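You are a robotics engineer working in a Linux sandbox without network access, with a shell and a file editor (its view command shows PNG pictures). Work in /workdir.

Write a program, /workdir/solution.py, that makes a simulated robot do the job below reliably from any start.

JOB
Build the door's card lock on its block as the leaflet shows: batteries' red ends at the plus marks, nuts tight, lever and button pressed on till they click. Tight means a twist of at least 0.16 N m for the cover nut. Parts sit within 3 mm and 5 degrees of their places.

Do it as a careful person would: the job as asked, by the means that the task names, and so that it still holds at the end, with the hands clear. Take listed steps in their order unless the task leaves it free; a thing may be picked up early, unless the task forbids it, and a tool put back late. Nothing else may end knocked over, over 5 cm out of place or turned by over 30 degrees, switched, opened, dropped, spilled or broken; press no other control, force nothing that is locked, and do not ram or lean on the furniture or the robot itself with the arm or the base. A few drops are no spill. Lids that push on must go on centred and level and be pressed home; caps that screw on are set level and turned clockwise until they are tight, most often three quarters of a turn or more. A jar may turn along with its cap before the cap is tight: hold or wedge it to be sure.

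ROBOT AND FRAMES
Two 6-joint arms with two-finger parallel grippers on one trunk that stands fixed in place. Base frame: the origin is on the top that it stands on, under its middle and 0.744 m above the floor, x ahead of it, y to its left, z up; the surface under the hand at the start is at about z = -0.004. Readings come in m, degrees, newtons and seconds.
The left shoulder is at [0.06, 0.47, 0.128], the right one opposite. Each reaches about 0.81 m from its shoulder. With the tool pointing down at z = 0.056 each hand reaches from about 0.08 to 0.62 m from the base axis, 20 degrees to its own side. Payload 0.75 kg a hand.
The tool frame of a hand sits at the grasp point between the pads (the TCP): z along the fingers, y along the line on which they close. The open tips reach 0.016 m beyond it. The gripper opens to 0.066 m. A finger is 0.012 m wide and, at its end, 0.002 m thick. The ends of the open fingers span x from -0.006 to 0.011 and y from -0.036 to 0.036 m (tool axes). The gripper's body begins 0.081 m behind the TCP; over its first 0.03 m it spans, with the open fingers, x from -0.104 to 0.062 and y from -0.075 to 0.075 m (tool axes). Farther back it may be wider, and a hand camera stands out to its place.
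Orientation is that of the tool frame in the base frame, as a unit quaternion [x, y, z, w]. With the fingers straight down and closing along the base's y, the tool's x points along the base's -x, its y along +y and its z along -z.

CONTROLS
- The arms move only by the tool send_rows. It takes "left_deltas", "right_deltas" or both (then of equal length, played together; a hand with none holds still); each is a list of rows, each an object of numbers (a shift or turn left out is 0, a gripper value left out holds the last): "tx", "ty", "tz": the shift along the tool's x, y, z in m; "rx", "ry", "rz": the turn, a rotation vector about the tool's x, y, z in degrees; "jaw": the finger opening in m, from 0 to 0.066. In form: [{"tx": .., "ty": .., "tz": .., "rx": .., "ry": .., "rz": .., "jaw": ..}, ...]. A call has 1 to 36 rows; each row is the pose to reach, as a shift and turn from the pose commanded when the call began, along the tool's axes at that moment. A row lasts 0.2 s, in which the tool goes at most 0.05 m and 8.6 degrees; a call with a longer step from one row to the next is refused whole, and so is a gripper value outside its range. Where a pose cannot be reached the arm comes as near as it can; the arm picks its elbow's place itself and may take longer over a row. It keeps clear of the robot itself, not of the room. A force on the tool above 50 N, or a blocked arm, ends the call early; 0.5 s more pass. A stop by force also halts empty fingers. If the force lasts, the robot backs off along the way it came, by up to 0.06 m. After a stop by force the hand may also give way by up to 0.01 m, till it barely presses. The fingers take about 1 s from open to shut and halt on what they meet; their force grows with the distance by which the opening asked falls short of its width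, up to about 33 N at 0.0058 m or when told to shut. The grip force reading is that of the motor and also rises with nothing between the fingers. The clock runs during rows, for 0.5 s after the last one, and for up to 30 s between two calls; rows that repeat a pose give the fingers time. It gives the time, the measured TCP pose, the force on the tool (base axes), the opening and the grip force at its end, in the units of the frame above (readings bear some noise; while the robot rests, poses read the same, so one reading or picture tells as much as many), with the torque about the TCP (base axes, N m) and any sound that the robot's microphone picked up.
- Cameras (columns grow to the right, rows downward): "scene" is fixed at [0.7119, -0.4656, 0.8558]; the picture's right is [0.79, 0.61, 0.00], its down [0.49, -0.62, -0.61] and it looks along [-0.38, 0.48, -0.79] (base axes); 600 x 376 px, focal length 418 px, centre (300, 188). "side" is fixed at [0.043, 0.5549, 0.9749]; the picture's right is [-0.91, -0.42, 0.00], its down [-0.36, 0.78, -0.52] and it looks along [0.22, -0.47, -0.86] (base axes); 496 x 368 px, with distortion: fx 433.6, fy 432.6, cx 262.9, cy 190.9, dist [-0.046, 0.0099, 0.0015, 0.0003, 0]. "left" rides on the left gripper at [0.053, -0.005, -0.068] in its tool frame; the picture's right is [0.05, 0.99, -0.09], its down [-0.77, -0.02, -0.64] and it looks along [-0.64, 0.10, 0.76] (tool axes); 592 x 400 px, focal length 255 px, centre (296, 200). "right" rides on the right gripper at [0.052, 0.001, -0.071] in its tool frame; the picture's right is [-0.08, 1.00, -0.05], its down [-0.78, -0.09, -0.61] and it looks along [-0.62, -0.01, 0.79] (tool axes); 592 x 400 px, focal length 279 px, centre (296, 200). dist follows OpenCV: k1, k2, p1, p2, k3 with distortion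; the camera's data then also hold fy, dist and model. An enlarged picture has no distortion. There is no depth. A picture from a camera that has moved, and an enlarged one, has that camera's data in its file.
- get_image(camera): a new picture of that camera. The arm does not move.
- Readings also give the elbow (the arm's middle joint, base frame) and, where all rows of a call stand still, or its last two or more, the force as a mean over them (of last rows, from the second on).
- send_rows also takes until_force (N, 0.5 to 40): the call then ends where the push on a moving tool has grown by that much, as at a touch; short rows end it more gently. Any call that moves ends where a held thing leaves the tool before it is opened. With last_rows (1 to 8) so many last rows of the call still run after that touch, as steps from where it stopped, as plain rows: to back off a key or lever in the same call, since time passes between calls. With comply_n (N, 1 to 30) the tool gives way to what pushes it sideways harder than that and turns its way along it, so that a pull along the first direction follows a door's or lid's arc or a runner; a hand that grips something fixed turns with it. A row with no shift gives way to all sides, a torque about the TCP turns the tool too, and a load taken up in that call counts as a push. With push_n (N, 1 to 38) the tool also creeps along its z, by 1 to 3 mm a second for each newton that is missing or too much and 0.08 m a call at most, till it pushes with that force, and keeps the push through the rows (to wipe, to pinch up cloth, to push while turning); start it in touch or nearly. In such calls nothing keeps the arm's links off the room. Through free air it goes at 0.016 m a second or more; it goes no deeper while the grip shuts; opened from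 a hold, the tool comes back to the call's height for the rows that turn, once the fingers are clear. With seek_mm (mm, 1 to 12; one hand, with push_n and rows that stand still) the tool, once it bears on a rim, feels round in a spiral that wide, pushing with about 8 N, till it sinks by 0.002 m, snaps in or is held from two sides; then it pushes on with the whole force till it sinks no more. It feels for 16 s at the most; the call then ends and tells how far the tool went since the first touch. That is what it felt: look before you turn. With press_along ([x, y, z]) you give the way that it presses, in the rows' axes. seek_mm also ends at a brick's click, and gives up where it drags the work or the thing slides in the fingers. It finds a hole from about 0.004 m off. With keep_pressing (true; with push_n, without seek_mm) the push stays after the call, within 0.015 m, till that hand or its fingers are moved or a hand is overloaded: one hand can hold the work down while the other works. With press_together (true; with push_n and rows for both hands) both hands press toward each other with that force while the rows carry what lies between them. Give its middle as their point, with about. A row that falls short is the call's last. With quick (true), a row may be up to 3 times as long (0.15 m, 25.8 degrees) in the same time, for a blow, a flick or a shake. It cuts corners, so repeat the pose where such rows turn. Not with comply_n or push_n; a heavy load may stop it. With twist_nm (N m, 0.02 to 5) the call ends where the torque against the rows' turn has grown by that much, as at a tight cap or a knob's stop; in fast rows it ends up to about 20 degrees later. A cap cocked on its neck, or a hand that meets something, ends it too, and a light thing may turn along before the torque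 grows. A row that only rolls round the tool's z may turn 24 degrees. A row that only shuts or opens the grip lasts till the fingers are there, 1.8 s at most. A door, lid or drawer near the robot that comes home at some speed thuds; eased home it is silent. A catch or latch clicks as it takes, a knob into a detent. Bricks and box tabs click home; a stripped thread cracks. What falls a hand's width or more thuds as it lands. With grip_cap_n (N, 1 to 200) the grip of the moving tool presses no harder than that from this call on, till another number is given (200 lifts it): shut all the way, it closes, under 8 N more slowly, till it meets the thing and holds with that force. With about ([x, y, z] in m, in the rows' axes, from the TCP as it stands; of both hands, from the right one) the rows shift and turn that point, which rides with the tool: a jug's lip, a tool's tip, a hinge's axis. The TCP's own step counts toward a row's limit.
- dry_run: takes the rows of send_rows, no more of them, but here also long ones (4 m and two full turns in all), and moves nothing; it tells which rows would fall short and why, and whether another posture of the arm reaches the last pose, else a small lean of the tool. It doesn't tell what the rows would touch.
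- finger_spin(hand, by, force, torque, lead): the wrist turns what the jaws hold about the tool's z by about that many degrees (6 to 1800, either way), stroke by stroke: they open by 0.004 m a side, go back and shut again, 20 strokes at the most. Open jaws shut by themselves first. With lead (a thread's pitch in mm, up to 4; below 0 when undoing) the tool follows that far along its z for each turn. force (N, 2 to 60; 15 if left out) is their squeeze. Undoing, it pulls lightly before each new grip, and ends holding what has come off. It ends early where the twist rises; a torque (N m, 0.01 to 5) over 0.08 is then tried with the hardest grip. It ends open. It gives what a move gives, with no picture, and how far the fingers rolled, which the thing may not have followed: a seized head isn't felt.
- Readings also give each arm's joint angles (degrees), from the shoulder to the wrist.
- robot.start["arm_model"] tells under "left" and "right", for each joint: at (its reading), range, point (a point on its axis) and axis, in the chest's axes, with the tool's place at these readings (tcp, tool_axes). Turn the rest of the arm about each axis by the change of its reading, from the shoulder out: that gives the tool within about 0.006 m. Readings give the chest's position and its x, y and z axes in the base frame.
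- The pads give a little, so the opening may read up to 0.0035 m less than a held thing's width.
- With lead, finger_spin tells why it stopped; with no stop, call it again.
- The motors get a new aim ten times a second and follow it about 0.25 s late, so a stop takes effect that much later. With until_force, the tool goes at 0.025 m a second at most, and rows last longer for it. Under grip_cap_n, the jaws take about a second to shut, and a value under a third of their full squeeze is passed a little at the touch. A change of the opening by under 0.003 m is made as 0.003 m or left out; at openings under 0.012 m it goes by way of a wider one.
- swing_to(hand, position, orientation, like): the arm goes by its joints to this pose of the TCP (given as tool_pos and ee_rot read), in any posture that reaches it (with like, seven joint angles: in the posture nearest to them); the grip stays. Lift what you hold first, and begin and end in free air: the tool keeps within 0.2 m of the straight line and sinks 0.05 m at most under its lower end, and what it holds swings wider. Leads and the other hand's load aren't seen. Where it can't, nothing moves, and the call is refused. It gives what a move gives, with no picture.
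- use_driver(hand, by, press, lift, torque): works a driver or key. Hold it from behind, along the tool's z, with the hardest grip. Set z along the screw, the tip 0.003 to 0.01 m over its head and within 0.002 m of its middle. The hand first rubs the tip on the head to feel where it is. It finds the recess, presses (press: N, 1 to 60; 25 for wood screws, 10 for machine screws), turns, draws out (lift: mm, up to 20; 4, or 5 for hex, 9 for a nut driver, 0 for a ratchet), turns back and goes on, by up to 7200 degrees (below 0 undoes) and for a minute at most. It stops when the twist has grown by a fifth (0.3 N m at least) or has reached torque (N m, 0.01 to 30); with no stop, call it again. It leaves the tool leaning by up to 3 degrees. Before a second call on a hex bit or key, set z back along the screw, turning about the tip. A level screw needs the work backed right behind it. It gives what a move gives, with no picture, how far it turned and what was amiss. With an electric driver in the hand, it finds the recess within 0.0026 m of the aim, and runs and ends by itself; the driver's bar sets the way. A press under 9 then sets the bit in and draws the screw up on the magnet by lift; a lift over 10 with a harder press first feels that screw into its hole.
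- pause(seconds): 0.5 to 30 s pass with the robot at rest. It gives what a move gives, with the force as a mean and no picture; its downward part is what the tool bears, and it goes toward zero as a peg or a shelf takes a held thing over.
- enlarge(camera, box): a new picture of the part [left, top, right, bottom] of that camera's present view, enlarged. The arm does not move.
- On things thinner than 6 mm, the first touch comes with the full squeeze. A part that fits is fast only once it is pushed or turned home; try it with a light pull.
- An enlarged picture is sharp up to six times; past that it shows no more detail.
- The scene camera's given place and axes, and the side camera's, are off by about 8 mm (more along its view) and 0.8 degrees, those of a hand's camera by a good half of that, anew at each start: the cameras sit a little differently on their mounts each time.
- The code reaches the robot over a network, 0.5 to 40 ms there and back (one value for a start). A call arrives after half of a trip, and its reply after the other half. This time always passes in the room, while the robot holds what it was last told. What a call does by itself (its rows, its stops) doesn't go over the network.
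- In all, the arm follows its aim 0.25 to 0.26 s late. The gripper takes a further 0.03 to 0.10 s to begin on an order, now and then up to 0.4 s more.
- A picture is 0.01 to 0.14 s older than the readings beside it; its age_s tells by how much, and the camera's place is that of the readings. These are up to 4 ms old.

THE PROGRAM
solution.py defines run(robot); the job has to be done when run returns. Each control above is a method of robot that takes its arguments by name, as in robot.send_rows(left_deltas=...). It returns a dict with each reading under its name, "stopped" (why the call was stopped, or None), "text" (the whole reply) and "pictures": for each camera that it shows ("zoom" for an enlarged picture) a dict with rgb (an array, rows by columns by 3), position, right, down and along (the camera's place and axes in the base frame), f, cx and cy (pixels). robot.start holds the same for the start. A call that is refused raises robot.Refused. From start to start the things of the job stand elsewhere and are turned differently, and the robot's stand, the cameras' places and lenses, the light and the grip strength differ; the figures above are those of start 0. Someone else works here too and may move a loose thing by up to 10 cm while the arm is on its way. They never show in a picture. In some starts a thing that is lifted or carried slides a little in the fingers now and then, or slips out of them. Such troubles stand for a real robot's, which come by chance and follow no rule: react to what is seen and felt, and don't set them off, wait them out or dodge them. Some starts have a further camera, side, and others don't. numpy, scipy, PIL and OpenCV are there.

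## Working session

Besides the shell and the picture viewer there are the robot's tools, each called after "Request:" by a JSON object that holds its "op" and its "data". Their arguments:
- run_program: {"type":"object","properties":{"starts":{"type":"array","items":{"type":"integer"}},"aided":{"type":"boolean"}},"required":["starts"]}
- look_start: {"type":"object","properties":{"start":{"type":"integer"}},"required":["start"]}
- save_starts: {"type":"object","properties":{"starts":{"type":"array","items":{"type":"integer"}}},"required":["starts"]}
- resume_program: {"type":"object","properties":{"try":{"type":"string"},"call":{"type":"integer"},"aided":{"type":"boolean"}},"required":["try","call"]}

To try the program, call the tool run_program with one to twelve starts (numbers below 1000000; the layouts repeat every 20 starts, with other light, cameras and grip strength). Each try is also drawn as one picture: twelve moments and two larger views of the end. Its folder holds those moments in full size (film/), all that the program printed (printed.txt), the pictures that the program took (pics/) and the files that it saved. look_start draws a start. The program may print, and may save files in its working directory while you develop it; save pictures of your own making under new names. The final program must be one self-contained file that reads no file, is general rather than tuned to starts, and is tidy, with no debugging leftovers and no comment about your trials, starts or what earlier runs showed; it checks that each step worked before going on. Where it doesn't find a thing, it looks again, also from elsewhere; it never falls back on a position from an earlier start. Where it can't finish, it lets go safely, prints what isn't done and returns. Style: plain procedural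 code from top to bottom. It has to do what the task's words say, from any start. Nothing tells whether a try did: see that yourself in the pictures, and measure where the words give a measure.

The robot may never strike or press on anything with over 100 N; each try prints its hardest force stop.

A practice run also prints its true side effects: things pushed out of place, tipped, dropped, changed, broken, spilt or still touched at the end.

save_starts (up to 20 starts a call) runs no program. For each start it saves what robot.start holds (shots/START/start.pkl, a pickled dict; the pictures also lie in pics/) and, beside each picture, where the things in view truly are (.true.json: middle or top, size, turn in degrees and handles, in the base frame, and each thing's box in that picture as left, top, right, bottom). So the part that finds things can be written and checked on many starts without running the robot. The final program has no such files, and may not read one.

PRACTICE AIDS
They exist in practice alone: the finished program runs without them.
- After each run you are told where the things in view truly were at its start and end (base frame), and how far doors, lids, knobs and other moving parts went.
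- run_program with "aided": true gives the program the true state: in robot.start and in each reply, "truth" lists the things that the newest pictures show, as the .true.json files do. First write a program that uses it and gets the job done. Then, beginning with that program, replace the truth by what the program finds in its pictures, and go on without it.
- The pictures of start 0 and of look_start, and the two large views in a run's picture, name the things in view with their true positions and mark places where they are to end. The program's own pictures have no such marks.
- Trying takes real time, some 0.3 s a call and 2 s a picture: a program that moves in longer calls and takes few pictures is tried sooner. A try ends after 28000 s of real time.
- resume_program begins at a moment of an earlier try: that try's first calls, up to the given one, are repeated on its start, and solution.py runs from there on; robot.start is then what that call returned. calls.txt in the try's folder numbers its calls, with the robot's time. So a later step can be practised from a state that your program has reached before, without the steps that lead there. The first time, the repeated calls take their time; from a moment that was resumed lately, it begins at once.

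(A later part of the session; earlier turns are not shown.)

Request:
{"op": "run_program", "data": {"starts": [40,41,43,44,45,46,47,50,56,59], "aided": true}}

```text
start 40: the program ran to its end; ended at 129 s after 91 calls; force stops 0; side effects: none; picture: runs/029_start40/film.png
truly, at the start (base frame, m): square spindle middle [0.427, 0.303, 0.041], turned -14.0 degrees; spring cassette middle [0.4, 0.454, 0.008], turned -47.0 degrees; clutch wheel middle [0.473, 0.341, 0.013], turned -128.0 degrees; bolt bush middle [0.455, 0.377, 0.013], turned 87.0 degrees; lock motor middle [0.33, 0.246, 0.017], turned -178.0 degrees; reader circuit middle [0.218, 0.402, 0.015], turned -77.0 degrees; battery holder middle [0.241, -0.255, 0.014], turned -178.0 degrees; lock battery middle [0.501, -0.234, 0.013], turned 60.0 degrees; lock battery middle [0.326, -0.142, 0.013], turned 176.0 degrees; lock battery middle [0.205, -0.038, 0.013], turned -137.0 degrees; lock cover middle [0.277, 0.041, 0.028], turned 98.0 degrees; cover nut middle [0.321, -0.198, 0.015], turned -21.0 degrees; cover nut middle [0.332, -0.371, 0.005], turned -4.0 degrees; bolt button middle [0.386, -0.377, 0.007], turned 86.0 degrees; lock lever middle [0.171, 0.267, 0.016], turned -58.0 degrees; lock block middle [0.412, 0.048, 0.049], turned -87.0 degrees
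truly, at the end (base frame, m): square spindle middle [0.427, 0.303, 0.041], turned -14.0 degrees; spring cassette middle [0.4, 0.454, 0.008], turned -47.0 degrees; clutch wheel middle [0.473, 0.341, 0.013], turned -128.0 degrees; bolt bush middle [0.455, 0.377, 0.013], turned 87.0 degrees; lock motor middle [0.33, 0.246, 0.017], turned -178.0 degrees; reader circuit middle [0.218, 0.402, 0.015], turned -77.0 degrees; battery holder middle [0.241, -0.255, 0.014], turned -178.0 degrees; lock battery middle [0.501, -0.234, 0.013], turned 60.0 degrees; lock battery middle [0.326, -0.142, 0.013], turned 176.0 degrees; lock battery middle [0.205, -0.038, 0.013], turned -137.0 degrees; lock cover middle [0.277, 0.041, 0.028], turned 98.0 degrees; cover nut middle [0.321, -0.198, 0.015], turned -21.0 degrees; cover nut middle [0.332, -0.371, 0.005], turned -4.0 degrees; bolt button middle [0.386, -0.377, 0.007], turned 86.0 degrees; lock lever middle [0.171, 0.267, 0.016], turned -58.0 degrees; lock block middle [0.412, 0.048, 0.049], turned -87.0 degrees

start 41: the program ran to its end; ended at 111 s after 74 calls; force stops 0; side effects: none; picture: runs/029_start41/film.png
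truly, at the start (base frame, m): square spindle middle [0.451, 0.321, 0.042], turned 107.0 degrees; spring cassette middle [0.513, 0.464, 0.012], turned 121.0 degrees; clutch wheel middle [0.294, 0.283, 0.014], turned -170.0 degrees; bolt bush middle [0.441, 0.482, 0.003], turned -70.0 degrees; lock motor middle [0.182, 0.155, 0.018], turned -21.0 degrees; reader circuit middle [0.312, 0.426, 0.016], turned 65.0 degrees; battery holder middle [0.465, -0.264, 0.015], turned 29.0 degrees; lock battery middle [0.424, -0.212, 0.015], turned -168.0 degrees; lock battery middle [0.378, -0.17, 0.015], turned 96.0 degrees; lock battery middle [0.19, -0.141, 0.015], turned 34.0 degrees; lock cover middle [0.26, 0.078, 0.029], turned 92.0 degrees; cover nut middle [0.284, -0.213, 0.016], turned 179.0 degrees; cover nut middle [0.314, -0.337, 0.005], turned -169.0 degrees; bolt button middle [0.379, -0.275, 0.019], turned -173.0 degrees; lock lever middle [0.226, 0.348, 0.026], turned 179.0 degrees; lock block middle [0.398, 0.081, 0.05], turned -91.0 degrees
truly, at the end (base frame, m): square spindle middle [0.451, 0.321, 0.042], turned 107.0 degrees; spring cassette middle [0.513, 0.464, 0.012], turned 121.0 degrees; clutch wheel middle [0.294, 0.283, 0.014], turned -170.0 degrees; bolt bush middle [0.441, 0.482, 0.003], turned -70.0 degrees; lock motor middle [0.182, 0.155, 0.018], turned -21.0 degrees; reader circuit middle [0.312, 0.426, 0.016], turned 65.0 degrees; battery holder middle [0.465, -0.264, 0.015], turned 29.0 degrees; lock battery middle [0.424, -0.212, 0.015], turned -168.0 degrees; lock battery middle [0.378, -0.17, 0.015], turned 96.0 degrees; lock battery middle [0.19, -0.141, 0.015], turned 34.0 degrees; lock cover middle [0.26, 0.078, 0.029], turned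 92.0 degrees; cover nut middle [0.284, -0.213, 0.016], turned 179.0 degrees; cover nut middle [0.314, -0.337, 0.005], turned -169.0 degrees; bolt button middle [0.379, -0.275, 0.019], turned -173.0 degrees; lock lever middle [0.226, 0.348, 0.026], turned 179.0 degrees; lock block middle [0.398, 0.081, 0.05], turned -91.0 degrees

start 43: the program ran to its end; ended at 111 s after 75 calls; force stops 0; side effects: none; picture: runs/029_start43/film.png
truly, at the start (base frame, m): square spindle middle [0.491, 0.265, 0.042], turned -142.0 degrees; spring cassette middle [0.468, 0.403, 0.014], turned -66.0 degrees; clutch wheel middle [0.439, 0.253, 0.014], turned -142.0 degrees; bolt bush middle [0.391, 0.447, 0.004], turned 37.0 degrees; lock motor middle [0.226, 0.204, 0.019], turned -9.0 degrees; reader circuit middle [0.376, 0.368, 0.017], turned 168.0 degrees; battery holder middle [0.253, -0.353, 0.012], turned -5.0 degrees; lock battery middle [0.451, -0.208, 0.015], turned 24.0 degrees; lock battery middle [0.166, -0.178, 0.015], turned 93.0 degrees; lock battery middle [0.244, -0.137, 0.015], turned 105.0 degrees; lock cover middle [0.269, 0.05, 0.029], turned 83.0 degrees; cover nut middle [0.244, -0.203, 0.017], turned 76.0 degrees; cover nut middle [0.284, -0.276, 0.017], turned 143.0 degrees; bolt button middle [0.376, -0.252, 0.02], turned 48.0 degrees; lock lever middle [0.236, 0.324, 0.017], turned -111.0 degrees; lock block middle [0.413, 0.032, 0.05], turned -97.0 degrees
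truly, at the end (base frame, m): square spindle middle [0.491, 0.265, 0.042], turned -142.0 degrees; spring cassette middle [0.468, 0.403, 0.014], turned -66.0 degrees; clutch wheel middle [0.439, 0.253, 0.014], turned -142.0 degrees; bolt bush middle [0.391, 0.447, 0.004], turned 37.0 degrees; lock motor middle [0.226, 0.204, 0.019], turned -9.0 degrees; reader circuit middle [0.376, 0.368, 0.017], turned 168.0 degrees; battery holder middle [0.253, -0.353, 0.012], turned -5.0 degrees; lock battery middle [0.451, -0.208, 0.015], turned 24.0 degrees; lock battery middle [0.166, -0.178, 0.015], turned 93.0 degrees; lock battery middle [0.244, -0.137, 0.015], turned 105.0 degrees; lock cover middle [0.269, 0.05, 0.029], turned 83.0 degrees; cover nut middle [0.244, -0.203, 0.017], turned 76.0 degrees; cover nut middle [0.284, -0.276, 0.017], turned 143.0 degrees; bolt button middle [0.376, -0.252, 0.02], turned 48.0 degrees; lock lever middle [0.236, 0.324, 0.017], turned -111.0 degrees; door lock work board middle [0.353, 0.04, 0.014], turned -97.0 degrees

start 44: the program crashed; ended at 0 s after 1 calls; force stops 0; side effects: none; picture: runs/029_start44/film.png
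truly, at the start (base frame, m): square spindle middle [0.466, 0.234, 0.043], turned -15.0 degrees; spring cassette middle [0.436, 0.4, 0.01], turned 122.0 degrees; clutch wheel middle [0.392, 0.27, 0.015], turned 34.0 degrees; bolt bush middle [0.364, -0.316, 0.016], turned -170.0 degrees; lock motor middle [0.205, 0.12, 0.02], turned -166.0 degrees; reader circuit middle [0.293, 0.372, 0.018], turned -52.0 degrees; battery holder middle [0.241, -0.355, 0.017], turned -127.0 degrees; lock battery middle [0.25, -0.288, 0.016], turned 154.0 degrees; lock battery middle [0.542, -0.245, 0.016], turned 174.0 degrees; lock battery middle [0.262, -0.238, 0.016], turned 36.0 degrees; lock cover middle [0.285, -0.016, 0.03], turned 93.0 degrees; cover nut middle [0.372, -0.365, 0.018], turned -133.0 degrees; cover nut middle [0.458, 0.307, 0.018], turned 153.0 degrees; bolt button middle [0.407, -0.425, 0.01], turned 6.0 degrees; lock lever middle [0.269, 0.24, 0.022], turned 75.0 degrees; lock block middle [0.43, -0.008, 0.052], turned -87.0 degrees
truly, at the end (base frame, m): square spindle middle [0.466, 0.234, 0.043], turned -15.0 degrees; spring cassette middle [0.436, 0.4, 0.01], turned 122.0 degrees; clutch wheel middle [0.392, 0.27, 0.015], turned 34.0 degrees; bolt bush middle [0.364, -0.316, 0.016], turned -170.0 degrees; lock motor middle [0.205, 0.12, 0.02], turned -166.0 degrees; reader circuit middle [0.293, 0.372, 0.018], turned -52.0 degrees; battery holder middle [0.241, -0.355, 0.017], turned -127.0 degrees; lock battery middle [0.25, -0.288, 0.016], turned 154.0 degrees; lock battery middle [0.542, -0.245, 0.016], turned 174.0 degrees; lock battery middle [0.262, -0.238, 0.016], turned 36.0 degrees; lock cover middle [0.285, -0.016, 0.03], turned 93.0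 degrees; cover nut middle [0.372, -0.365, 0.018], turned -133.0 degrees; cover nut middle [0.458, 0.307, 0.018], turned 153.0 degrees; bolt button middle [0.407, -0.425, 0.01], turned 6.0 degrees; lock lever middle [0.269, 0.24, 0.022], turned 75.0 degrees; lock block middle [0.43, -0.008, 0.052], turned -87.0 degrees
Traceback (most recent call last):
  File "solution.py", line 713, in send
    return read(arm, arm['robot'].send_rows(**{arm['name'] + '_deltas': rows}, **options))
                     ~~~~~~~~~~~~~~~~~~~~~~^^^^^^^^^^^^^^^^^^^^^^^^^^^^^^^^^^^^^^^^^^^^^^
  File "solution.py", line 1546, in g
    STATE['calls']+=1; r=f(**kw); STATE['last']=r
                         ~^^^^^^
Refused: 0.0661 is not a number from 0 to 0.066

During handling of the above exception, another exception occurred:

Traceback (most recent call last):
  File "solution.py", line 1642, in run
    robot=Spy(robot); work=get_ready(robot); T={}; V=[]
                           ~~~~~~~~~^^^^^^^
  File "solution.py", line 1522, in get_ready
    follow(arm, sweep(arm, arm['q'], joints_for(arm, shift(0.29, 0.42 * arm['side'], 0.21) @ turn(EZ, -20 * arm['side']) @ DOWN)))
    ~~~~~~^^^^^^^^^^^^^^^^^^^^^^^^^^^^^^^^^^^^^^^^^^^^^^^^^^^^^^^^^^^^^^^^^^^^^^^^^^^^^^^^^^^^^^^^^^^^^^^^^^^^^^^^^^^^^^^^^^^^^^^^
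  File "solution.py", line 747, in follow
    reply = drive(arm, aims + aims[-1:], **options)
  File "solution.py", line 1556, in <lambda>
    f=globals()[name]; globals()[name]=lambda *a,**k: w(f,*a,**k)
                                                      ~^^^^^^^^^^
  File "solution.py", line 1608, in _
    r=f(arm,aims,**k); FORCES.append((arm['name'],arm['q'].copy(),arm['command'].copy(),arm['force'].copy(),np.array(r[arm['name']+'_wrist_torque']),arm['way'].copy())); return r
  File "solution.py", line 723, in drive
    reply = send(arm, [dict(row, jaw=arm['jaw']) for row in rows], **options)
  File "solution.py", line 715, in send
    raise Trouble(f'a move was refused ({refusal})')
<run_path>.Trouble: a move was refused (0.0661 is not a number from 0 to 0.066)

start 45: the program ran to its end; ended at 125 s after 91 calls; force stops 0; side effects: none; picture: runs/029_start45/film.png
truly, at the start (base frame, m): square spindle middle [0.447, 0.348, 0.038], turned 7.0 degrees; spring cassette middle [0.399, 0.474, 0.01], turned -90.0 degrees; clutch wheel middle [0.35, 0.352, 0.01], turned -31.0 degrees; bolt bush middle [0.294, -0.179, 0.01], turned -94.0 degrees; lock motor middle [0.442, 0.389, 0.014], turned -136.0 degrees; reader circuit middle [0.204, 0.482, 0.012], turned 58.0 degrees; battery holder middle [0.243, -0.258, 0.011], turned -41.0 degrees; lock battery middle [0.216, -0.096, 0.01], turned 104.0 degrees; lock battery middle [0.225, -0.182, 0.01], turned 94.0 degrees; lock battery middle [0.475, -0.147, 0.01], turned 132.0 degrees; lock cover middle [0.232, 0.127, 0.025], turned 89.0 degrees; cover nut middle [0.475, 0.441, 0.012], turned 114.0 degrees; cover nut middle [0.267, -0.103, 0.012], turned 96.0 degrees; bolt button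 middle [0.314, -0.25, 0.015], turned -128.0 degrees; lock lever middle [0.186, 0.361, 0.013], turned -56.0 degrees; lock block middle [0.393, 0.109, 0.046], turned -91.0 degrees
truly, at the end (base frame, m): square spindle middle [0.447, 0.348, 0.038], turned 7.0 degrees; spring cassette middle [0.399, 0.474, 0.01], turned -90.0 degrees; clutch wheel middle [0.35, 0.352, 0.01], turned -31.0 degrees; bolt bush middle [0.294, -0.179, 0.01], turned -94.0 degrees; lock motor middle [0.442, 0.389, 0.014], turned -136.0 degrees; reader circuit middle [0.204, 0.482, 0.012], turned 58.0 degrees; battery holder middle [0.243, -0.258, 0.011], turned -41.0 degrees; lock battery middle [0.216, -0.096, 0.01], turned 104.0 degrees; lock battery middle [0.225, -0.182, 0.01], turned 94.0 degrees; lock battery middle [0.475, -0.147, 0.01], turned 132.0 degrees; lock cover middle [0.232, 0.127, 0.025], turned 89.0 degrees; cover nut middle [0.475, 0.441, 0.012], turned 114.0 degrees; cover nut middle [0.267, -0.103, 0.012], turned 96.0 degrees; bolt button middle [0.314, -0.25, 0.015], turned -128.0 degrees; lock lever middle [0.186, 0.361, 0.013], turned -56.0 degrees; lock block middle [0.393, 0.109, 0.046], turned -91.0 degrees

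start 46: the program ran to its end; ended at 130 s after 94 calls; force stops 0; side effects: none; picture: runs/029_start46/film.png
truly, at the start (base frame, m): square spindle middle [0.424, 0.245, 0.042], turned -22.0 degrees; spring cassette middle [0.488, 0.381, 0.014], turned -26.0 degrees; clutch wheel middle [0.15, 0.048, 0.014], turned -68.0 degrees; bolt bush middle [0.411, 0.391, 0.015], turned -125.0 degrees; lock motor middle [0.267, 0.221, 0.019], turned 160.0 degrees; reader circuit middle [0.323, 0.359, 0.017], turned -38.0 degrees; battery holder middle [0.352, -0.417, 0.011], turned -31.0 degrees; lock battery middle [0.129, -0.179, 0.015], turned 122.0 degrees; lock battery middle [0.483, -0.351, 0.004], turned 21.0 degrees; lock battery middle [0.281, -0.265, 0.015], turned 146.0 degrees; lock cover middle [0.213, 0.019, 0.029], turned 86.0 degrees; cover nut middle [0.188, -0.226, 0.017], turned -101.0 degrees; cover nut middle [0.135, -0.304, 0.017], turned -46.0 degrees; bolt button middle [0.236, -0.402, 0.01], turned -34.0 degrees; lock lever middle [0.186, 0.314, 0.021], turned 60.0 degrees; lock block middle [0.358, 0.009, 0.051], turned -94.0 degrees
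truly, at the end (base frame, m): square spindle middle [0.424, 0.245, 0.042], turned -22.0 degrees; spring cassette middle [0.488, 0.381, 0.014], turned -26.0 degrees; clutch wheel middle [0.15, 0.048, 0.014], turned -68.0 degrees; bolt bush middle [0.411, 0.391, 0.015], turned -125.0 degrees; lock motor middle [0.267, 0.221, 0.019], turned 160.0 degrees; reader circuit middle [0.323, 0.359, 0.017], turned -38.0 degrees; battery holder middle [0.352, -0.417, 0.011], turned -31.0 degrees; lock battery middle [0.129, -0.179, 0.015], turned 122.0 degrees; lock battery middle [0.483, -0.351, 0.004], turned 21.0 degrees; lock battery middle [0.281, -0.265, 0.015], turned 146.0 degrees; lock cover middle [0.213, 0.019, 0.029], turned 86.0 degrees; cover nut middle [0.188, -0.226, 0.017], turned -101.0 degrees; cover nut middle [0.135, -0.304, 0.017], turned -46.0 degrees; bolt button middle [0.236, -0.402, 0.01], turned -34.0 degrees; lock lever middle [0.186, 0.314, 0.021], turned 60.0 degrees; blue dispenser bottle middle [0.438, 0.516, -0.136], turned -94.0 degrees

start 47: the program crashed; ended at 0 s after 1 calls; force stops 0; side effects: none; picture: runs/029_start47/film.png
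truly, at the start (base frame, m): square spindle middle [0.408, 0.261, 0.041], turned -75.0 degrees; spring cassette middle [0.396, 0.409, 0.013], turned -23.0 degrees; clutch wheel middle [0.348, 0.243, 0.013], turned 64.0 degrees; bolt bush middle [0.475, 0.368, 0.013], turned 82.0 degrees; lock motor middle [0.291, 0.207, 0.017], turned 172.0 degrees; reader circuit middle [0.237, 0.415, 0.014], turned 10.0 degrees; battery holder middle [0.333, -0.389, 0.011], turned 66.0 degrees; lock battery middle [0.166, -0.17, 0.014], turned -45.0 degrees; lock battery middle [0.22, -0.177, 0.014], turned -65.0 degrees; lock battery middle [0.09, -0.056, 0.003], turned -91.0 degrees; lock cover middle [0.25, 0.02, 0.028], turned 93.0 degrees; cover nut middle [0.291, -0.155, 0.015], turned -120.0 degrees; cover nut middle [0.187, -0.339, 0.015], turned 10.0 degrees; bolt button middle [0.359, -0.31, 0.018], turned -30.0 degrees; lock lever middle [0.17, 0.271, 0.023], turned 169.0 degrees; lock block middle [0.382, 0.02, 0.049], turned -90.0 degrees
truly, at the end (base frame, m): square spindle middle [0.408, 0.261, 0.041], turned -75.0 degrees; spring cassette middle [0.396, 0.409, 0.013], turned -23.0 degrees; clutch wheel middle [0.348, 0.243, 0.013], turned 64.0 degrees; bolt bush middle [0.475, 0.368, 0.013], turned 82.0 degrees; lock motor middle [0.291, 0.207, 0.017], turned 172.0 degrees; reader circuit middle [0.237, 0.415, 0.014], turned 10.0 degrees; battery holder middle [0.333, -0.389, 0.011], turned 66.0 degrees; lock battery middle [0.166, -0.17, 0.014], turned -45.0 degrees; lock battery middle [0.22, -0.177, 0.014], turned -65.0 degrees; lock battery middle [0.09, -0.056, 0.003], turned -91.0 degrees; lock cover middle [0.25, 0.02, 0.028], turned 93.0 degrees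; cover nut middle [0.291, -0.155, 0.015], turned -120.0 degrees; cover nut middle [0.187, -0.339, 0.015], turned 10.0 degrees; bolt button middle [0.359, -0.31, 0.018], turned -30.0 degrees; lock lever middle [0.17, 0.271, 0.023], turned 169.0 degrees; lock block middle [0.382, 0.02, 0.049], turned -90.0 degrees
Traceback (most recent call last):
  File "solution.py", line 713, in send
    return read(arm, arm['robot'].send_rows(**{arm['name'] + '_deltas': rows}, **options))
                     ~~~~~~~~~~~~~~~~~~~~~~^^^^^^^^^^^^^^^^^^^^^^^^^^^^^^^^^^^^^^^^^^^^^^
  File "solution.py", line 1546, in g
    STATE['calls']+=1; r=f(**kw); STATE['last']=r
                         ~^^^^^^
Refused: 0.0661 is not a number from 0 to 0.066

During handling of the above exception, another exception occurred:

Traceback (most recent call last):
  File "solution.py", line 1642, in run
    robot=Spy(robot); work=get_ready(robot); T={}; V=[]
                           ~~~~~~~~~^^^^^^^
  File "solution.py", line 1522, in get_ready
    follow(arm, sweep(arm, arm['q'], joints_for(arm, shift(0.29, 0.42 * arm['side'], 0.21) @ turn(EZ, -20 * arm['side']) @ DOWN)))
    ~~~~~~^^^^^^^^^^^^^^^^^^^^^^^^^^^^^^^^^^^^^^^^^^^^^^^^^^^^^^^^^^^^^^^^^^^^^^^^^^^^^^^^^^^^^^^^^^^^^^^^^^^^^^^^^^^^^^^^^^^^^^^^
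  File "solution.py", line 747, in follow
    reply = drive(arm, aims + aims[-1:], **options)
  File "solution.py", line 1556, in <lambda>
    f=globals()[name]; globals()[name]=lambda *a,**k: w(f,*a,**k)
                                                      ~^^^^^^^^^^
  File "solution.py", line 1608, in _
    r=f(arm,aims,**k); FORCES.append((arm['name'],arm['q'].copy(),arm['command'].copy(),arm['force'].copy(),np.array(r[arm['name']+'_wrist_torque']),arm['way'].copy())); return r
  File "solution.py", line 723, in drive
    reply = send(arm, [dict(row, jaw=arm['jaw']) for row in rows], **options)
  File "solution.py", line 715, in send
    raise Trouble(f'a move was refused ({refusal})')
<run_path>.Trouble: a move was refused (0.0661 is not a number from 0 to 0.066)

start 50: the program ran to its end; ended at 126 s after 89 calls; force stops 0; side effects: none; picture: runs/029_start50/film.png
truly, at the start (base frame, m): square spindle middle [0.473, 0.269, 0.044], turned 165.0 degrees; spring cassette middle [0.485, 0.414, 0.016], turned -139.0 degrees; clutch wheel middle [0.369, 0.249, 0.016], turned -95.0 degrees; bolt bush middle [0.184, 0.269, 0.005], turned -51.0 degrees; lock motor middle [0.297, 0.278, 0.02], turned -139.0 degrees; reader circuit middle [0.383, 0.426, 0.015], turned -147.0 degrees; battery holder middle [0.48, -0.377, 0.014], turned 57.0 degrees; lock battery middle [0.288, -0.271, 0.017], turned -128.0 degrees; lock battery middle [0.506, -0.218, 0.017], turned 22.0 degrees; lock battery middle [0.419, -0.24, 0.017], turned -39.0 degrees; lock cover middle [0.304, 0.045, 0.031], turned -77.0 degrees; cover nut middle [0.355, -0.176, 0.018], turned -74.0 degrees; cover nut middle [0.31, -0.328, 0.018], turned -51.0 degrees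; bolt button middle [0.36, -0.312, 0.021], turned -105.0 degrees; lock lever middle [0.243, 0.301, 0.028], turned -178.0 degrees; lock block middle [0.433, 0.027, 0.052], turned -88.0 degrees
truly, at the end (base frame, m): square spindle middle [0.473, 0.269, 0.044], turned 165.0 degrees; spring cassette middle [0.485, 0.414, 0.016], turned -139.0 degrees; clutch wheel middle [0.369, 0.249, 0.016], turned -95.0 degrees; bolt bush middle [0.184, 0.269, 0.005], turned -51.0 degrees; lock motor middle [0.297, 0.278, 0.02], turned -139.0 degrees; reader circuit middle [0.383, 0.426, 0.015], turned -147.0 degrees; battery holder middle [0.48, -0.377, 0.014], turned 57.0 degrees; lock battery middle [0.288, -0.271, 0.017], turned -128.0 degrees; lock battery middle [0.506, -0.218, 0.017], turned 22.0 degrees; lock battery middle [0.419, -0.24, 0.017], turned -39.0 degrees; lock cover middle [0.304, 0.045, 0.031], turned -77.0 degrees; cover nut middle [0.355, -0.176, 0.018], turned -74.0 degrees; cover nut middle [0.31, -0.328, 0.018], turned -51.0 degrees; bolt button middle [0.36, -0.312, 0.021], turned -105.0 degrees; lock lever middle [0.243, 0.301, 0.028], turned -178.0 degrees

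start 56: the program ran to its end; ended at 120 s after 77 calls; force stops 0; side effects: none; picture: runs/029_start56/film.png
truly, at the start (base frame, m): square spindle middle [0.449, 0.232, 0.042], turned 71.0 degrees; spring cassette middle [0.504, 0.346, 0.014], turned 79.0 degrees; clutch wheel middle [0.364, 0.203, 0.014], turned -143.0 degrees; bolt bush middle [0.23, -0.354, 0.015], turned 113.0 degrees; lock motor middle [0.321, 0.267, 0.019], turned 152.0 degrees; reader circuit middle [0.167, 0.094, 0.015], turned 17.0 degrees; battery holder middle [0.37, -0.424, 0.011], turned -160.0 degrees; lock battery middle [0.537, -0.264, 0.004], turned -36.0 degrees; lock battery middle [0.48, -0.237, 0.015], turned -97.0 degrees; lock battery middle [0.233, -0.27, 0.015], turned -159.0 degrees; lock cover middle [0.251, 0.014, 0.029], turned 90.0 degrees; cover nut middle [0.287, -0.17, 0.017], turned -44.0 degrees; cover nut middle [0.295, 0.341, 0.017], turned -87.0 degrees; bolt button middle [0.324, -0.355, 0.02], turned -178.0 degrees; lock lever middle [0.246, 0.296, 0.026], turned -172.0 degrees; lock block middle [0.396, -0.007, 0.05], turned -91.0 degrees
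truly, at the end (base frame, m): square spindle middle [0.449, 0.232, 0.042], turned 71.0 degrees; spring cassette middle [0.504, 0.346, 0.014], turned 79.0 degrees; clutch wheel middle [0.364, 0.203, 0.014], turned -143.0 degrees; bolt bush middle [0.23, -0.354, 0.015], turned 113.0 degrees; lock motor middle [0.321, 0.267, 0.019], turned 152.0 degrees; reader circuit middle [0.167, 0.094, 0.015], turned 17.0 degrees; battery holder middle [0.37, -0.424, 0.011], turned -160.0 degrees; lock battery middle [0.537, -0.264, 0.004], turned -36.0 degrees; lock battery middle [0.48, -0.237, 0.015], turned -97.0 degrees; lock battery middle [0.233, -0.27, 0.015], turned -159.0 degrees; lock cover middle [0.251, 0.014, 0.029], turned 90.0 degrees; cover nut middle [0.287, -0.17, 0.017], turned -44.0 degrees; cover nut middle [0.295, 0.341, 0.017], turned -87.0 degrees; bolt button middle [0.324, -0.355, 0.02], turned -178.0 degrees; lock lever middle [0.246, 0.296, 0.026], turned -172.0 degrees

start 59: the program ran to its end; ended at 120 s after 78 calls; force stops 0; side effects: none; picture: runs/029_start59/film.png
truly, at the start (base frame, m): square spindle middle [0.464, 0.285, 0.043], turned 102.0 degrees; spring cassette middle [0.524, 0.409, 0.015], turned 73.0 degrees; clutch wheel middle [0.381, 0.313, 0.015], turned -52.0 degrees; bolt bush middle [0.333, 0.46, 0.01], turned 124.0 degrees; lock motor middle [0.415, 0.353, 0.02], turned -48.0 degrees; reader circuit middle [0.393, 0.466, 0.012], turned 165.0 degrees; battery holder middle [0.334, -0.358, 0.012], turned 75.0 degrees; lock battery middle [0.172, -0.19, 0.016], turned 98.0 degrees; lock battery middle [0.332, -0.23, 0.016], turned 160.0 degrees; lock battery middle [0.212, -0.119,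 0.016], turned 71.0 degrees; lock cover middle [0.212, 0.089, 0.03], turned 69.0 degrees; cover nut middle [0.25, -0.196, 0.018], turned -48.0 degrees; cover nut middle [0.248, -0.249, 0.018], turned 46.0 degrees; bolt button middle [0.294, -0.297, 0.021], turned -61.0 degrees; lock lever middle [0.296, 0.293, 0.021], turned 59.0 degrees; lock block middle [0.39, 0.052, 0.051], turned -96.0 degrees
truly, at the end (base frame, m): square spindle middle [0.464, 0.285, 0.043], turned 102.0 degrees; spring cassette middle [0.524, 0.409, 0.015], turned 73.0 degrees; clutch wheel middle [0.381, 0.313, 0.015], turned -52.0 degrees; bolt bush middle [0.333, 0.46, 0.01], turned 124.0 degrees; lock motor middle [0.415, 0.353, 0.02], turned -48.0 degrees; reader circuit middle [0.393, 0.466, 0.012], turned 165.0 degrees; battery holder middle [0.334, -0.358, 0.012], turned 75.0 degrees; lock battery middle [0.172, -0.19, 0.016], turned 98.0 degrees; lock battery middle [0.332, -0.23, 0.016], turned 160.0 degrees; lock battery middle [0.212, -0.119, 0.016], turned 71.0 degrees; lock cover middle [0.212, 0.089, 0.03], turned 69.0 degrees; cover nut middle [0.25, -0.196, 0.018], turned -48.0 degrees; cover nut middle [0.248, -0.249, 0.018], turned 46.0 degrees; bolt button middle [0.294, -0.297, 0.021], turned -61.0 degrees; lock lever middle [0.296, 0.293, 0.021], turned 59.0 degrees; door lock work board middle [0.331, 0.058, 0.015], turned -96.0 degrees
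```

```bash
cd /workdir && ls && ls src dev runs | head -150 && wc -l src/*.py && mkdir -p data && for d in runs/029_start*; do cp -rn $d data/; done; du -sh data runs
```

```text
dev
pics
runs
shots
solution.py
src
start0
v
dev:
X0.pkl
aid.py
base.py
build.py
cal.pkl
ed.py
f1.py
f2.py
f3.py
f4.py
fing.pkl
head0.py
hooks.py
ident.py
ident2.py
ident3.py
k1.py
k2.py
k3.py
kin.pkl
lib0.py
m1.py
m2.py
m3.py
m4.py
m5.py
mont.py
p1.py
p2.py
partP.pkl
t.py
t1.py
t2.py
tr.py
x1.py
x2.py
x3.py
x4.py
x5.py

runs:
002_start0
003_start0
004_start0
005_start0
006_start0
007_start0
008_start0
008_start1
008_start2
009_start0
009_start1
009_start2
010_start0
011_start13
011_start2
011_start6
011_start8
013_start0
013_start13
013_start19
013_start2
013_start6
013_start8
014_start2
014_start5
015_start2
016_start2
016_start5
017_start2
018_start2
019_start2
020_start2
021_start2
022_start2
023_start2
024_start2
025_start2
026_start2
027_start2
028_start2
029_start40
029_start41
029_start43
029_start44
029_start45
029_start46
029_start47
029_start50
029_start56
029_start59

src:
a_geom.py
b_shape.py
c_fit.py
d_parts.py
e_arm.py
f_look.py
g_plan.py
h_find.py
i_work.py
j_start.py
   73 src/a_geom.py
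  183 src/b_shape.py
  180 src/c_fit.py
  132 src/d_parts.py
  251 src/e_arm.py
   70 src/f_look.py
  200 src/g_plan.py
   81 src/h_find.py
  306 src/i_work.py
   42 src/j_start.py
 1518 total
211M	data
555M	runs
```

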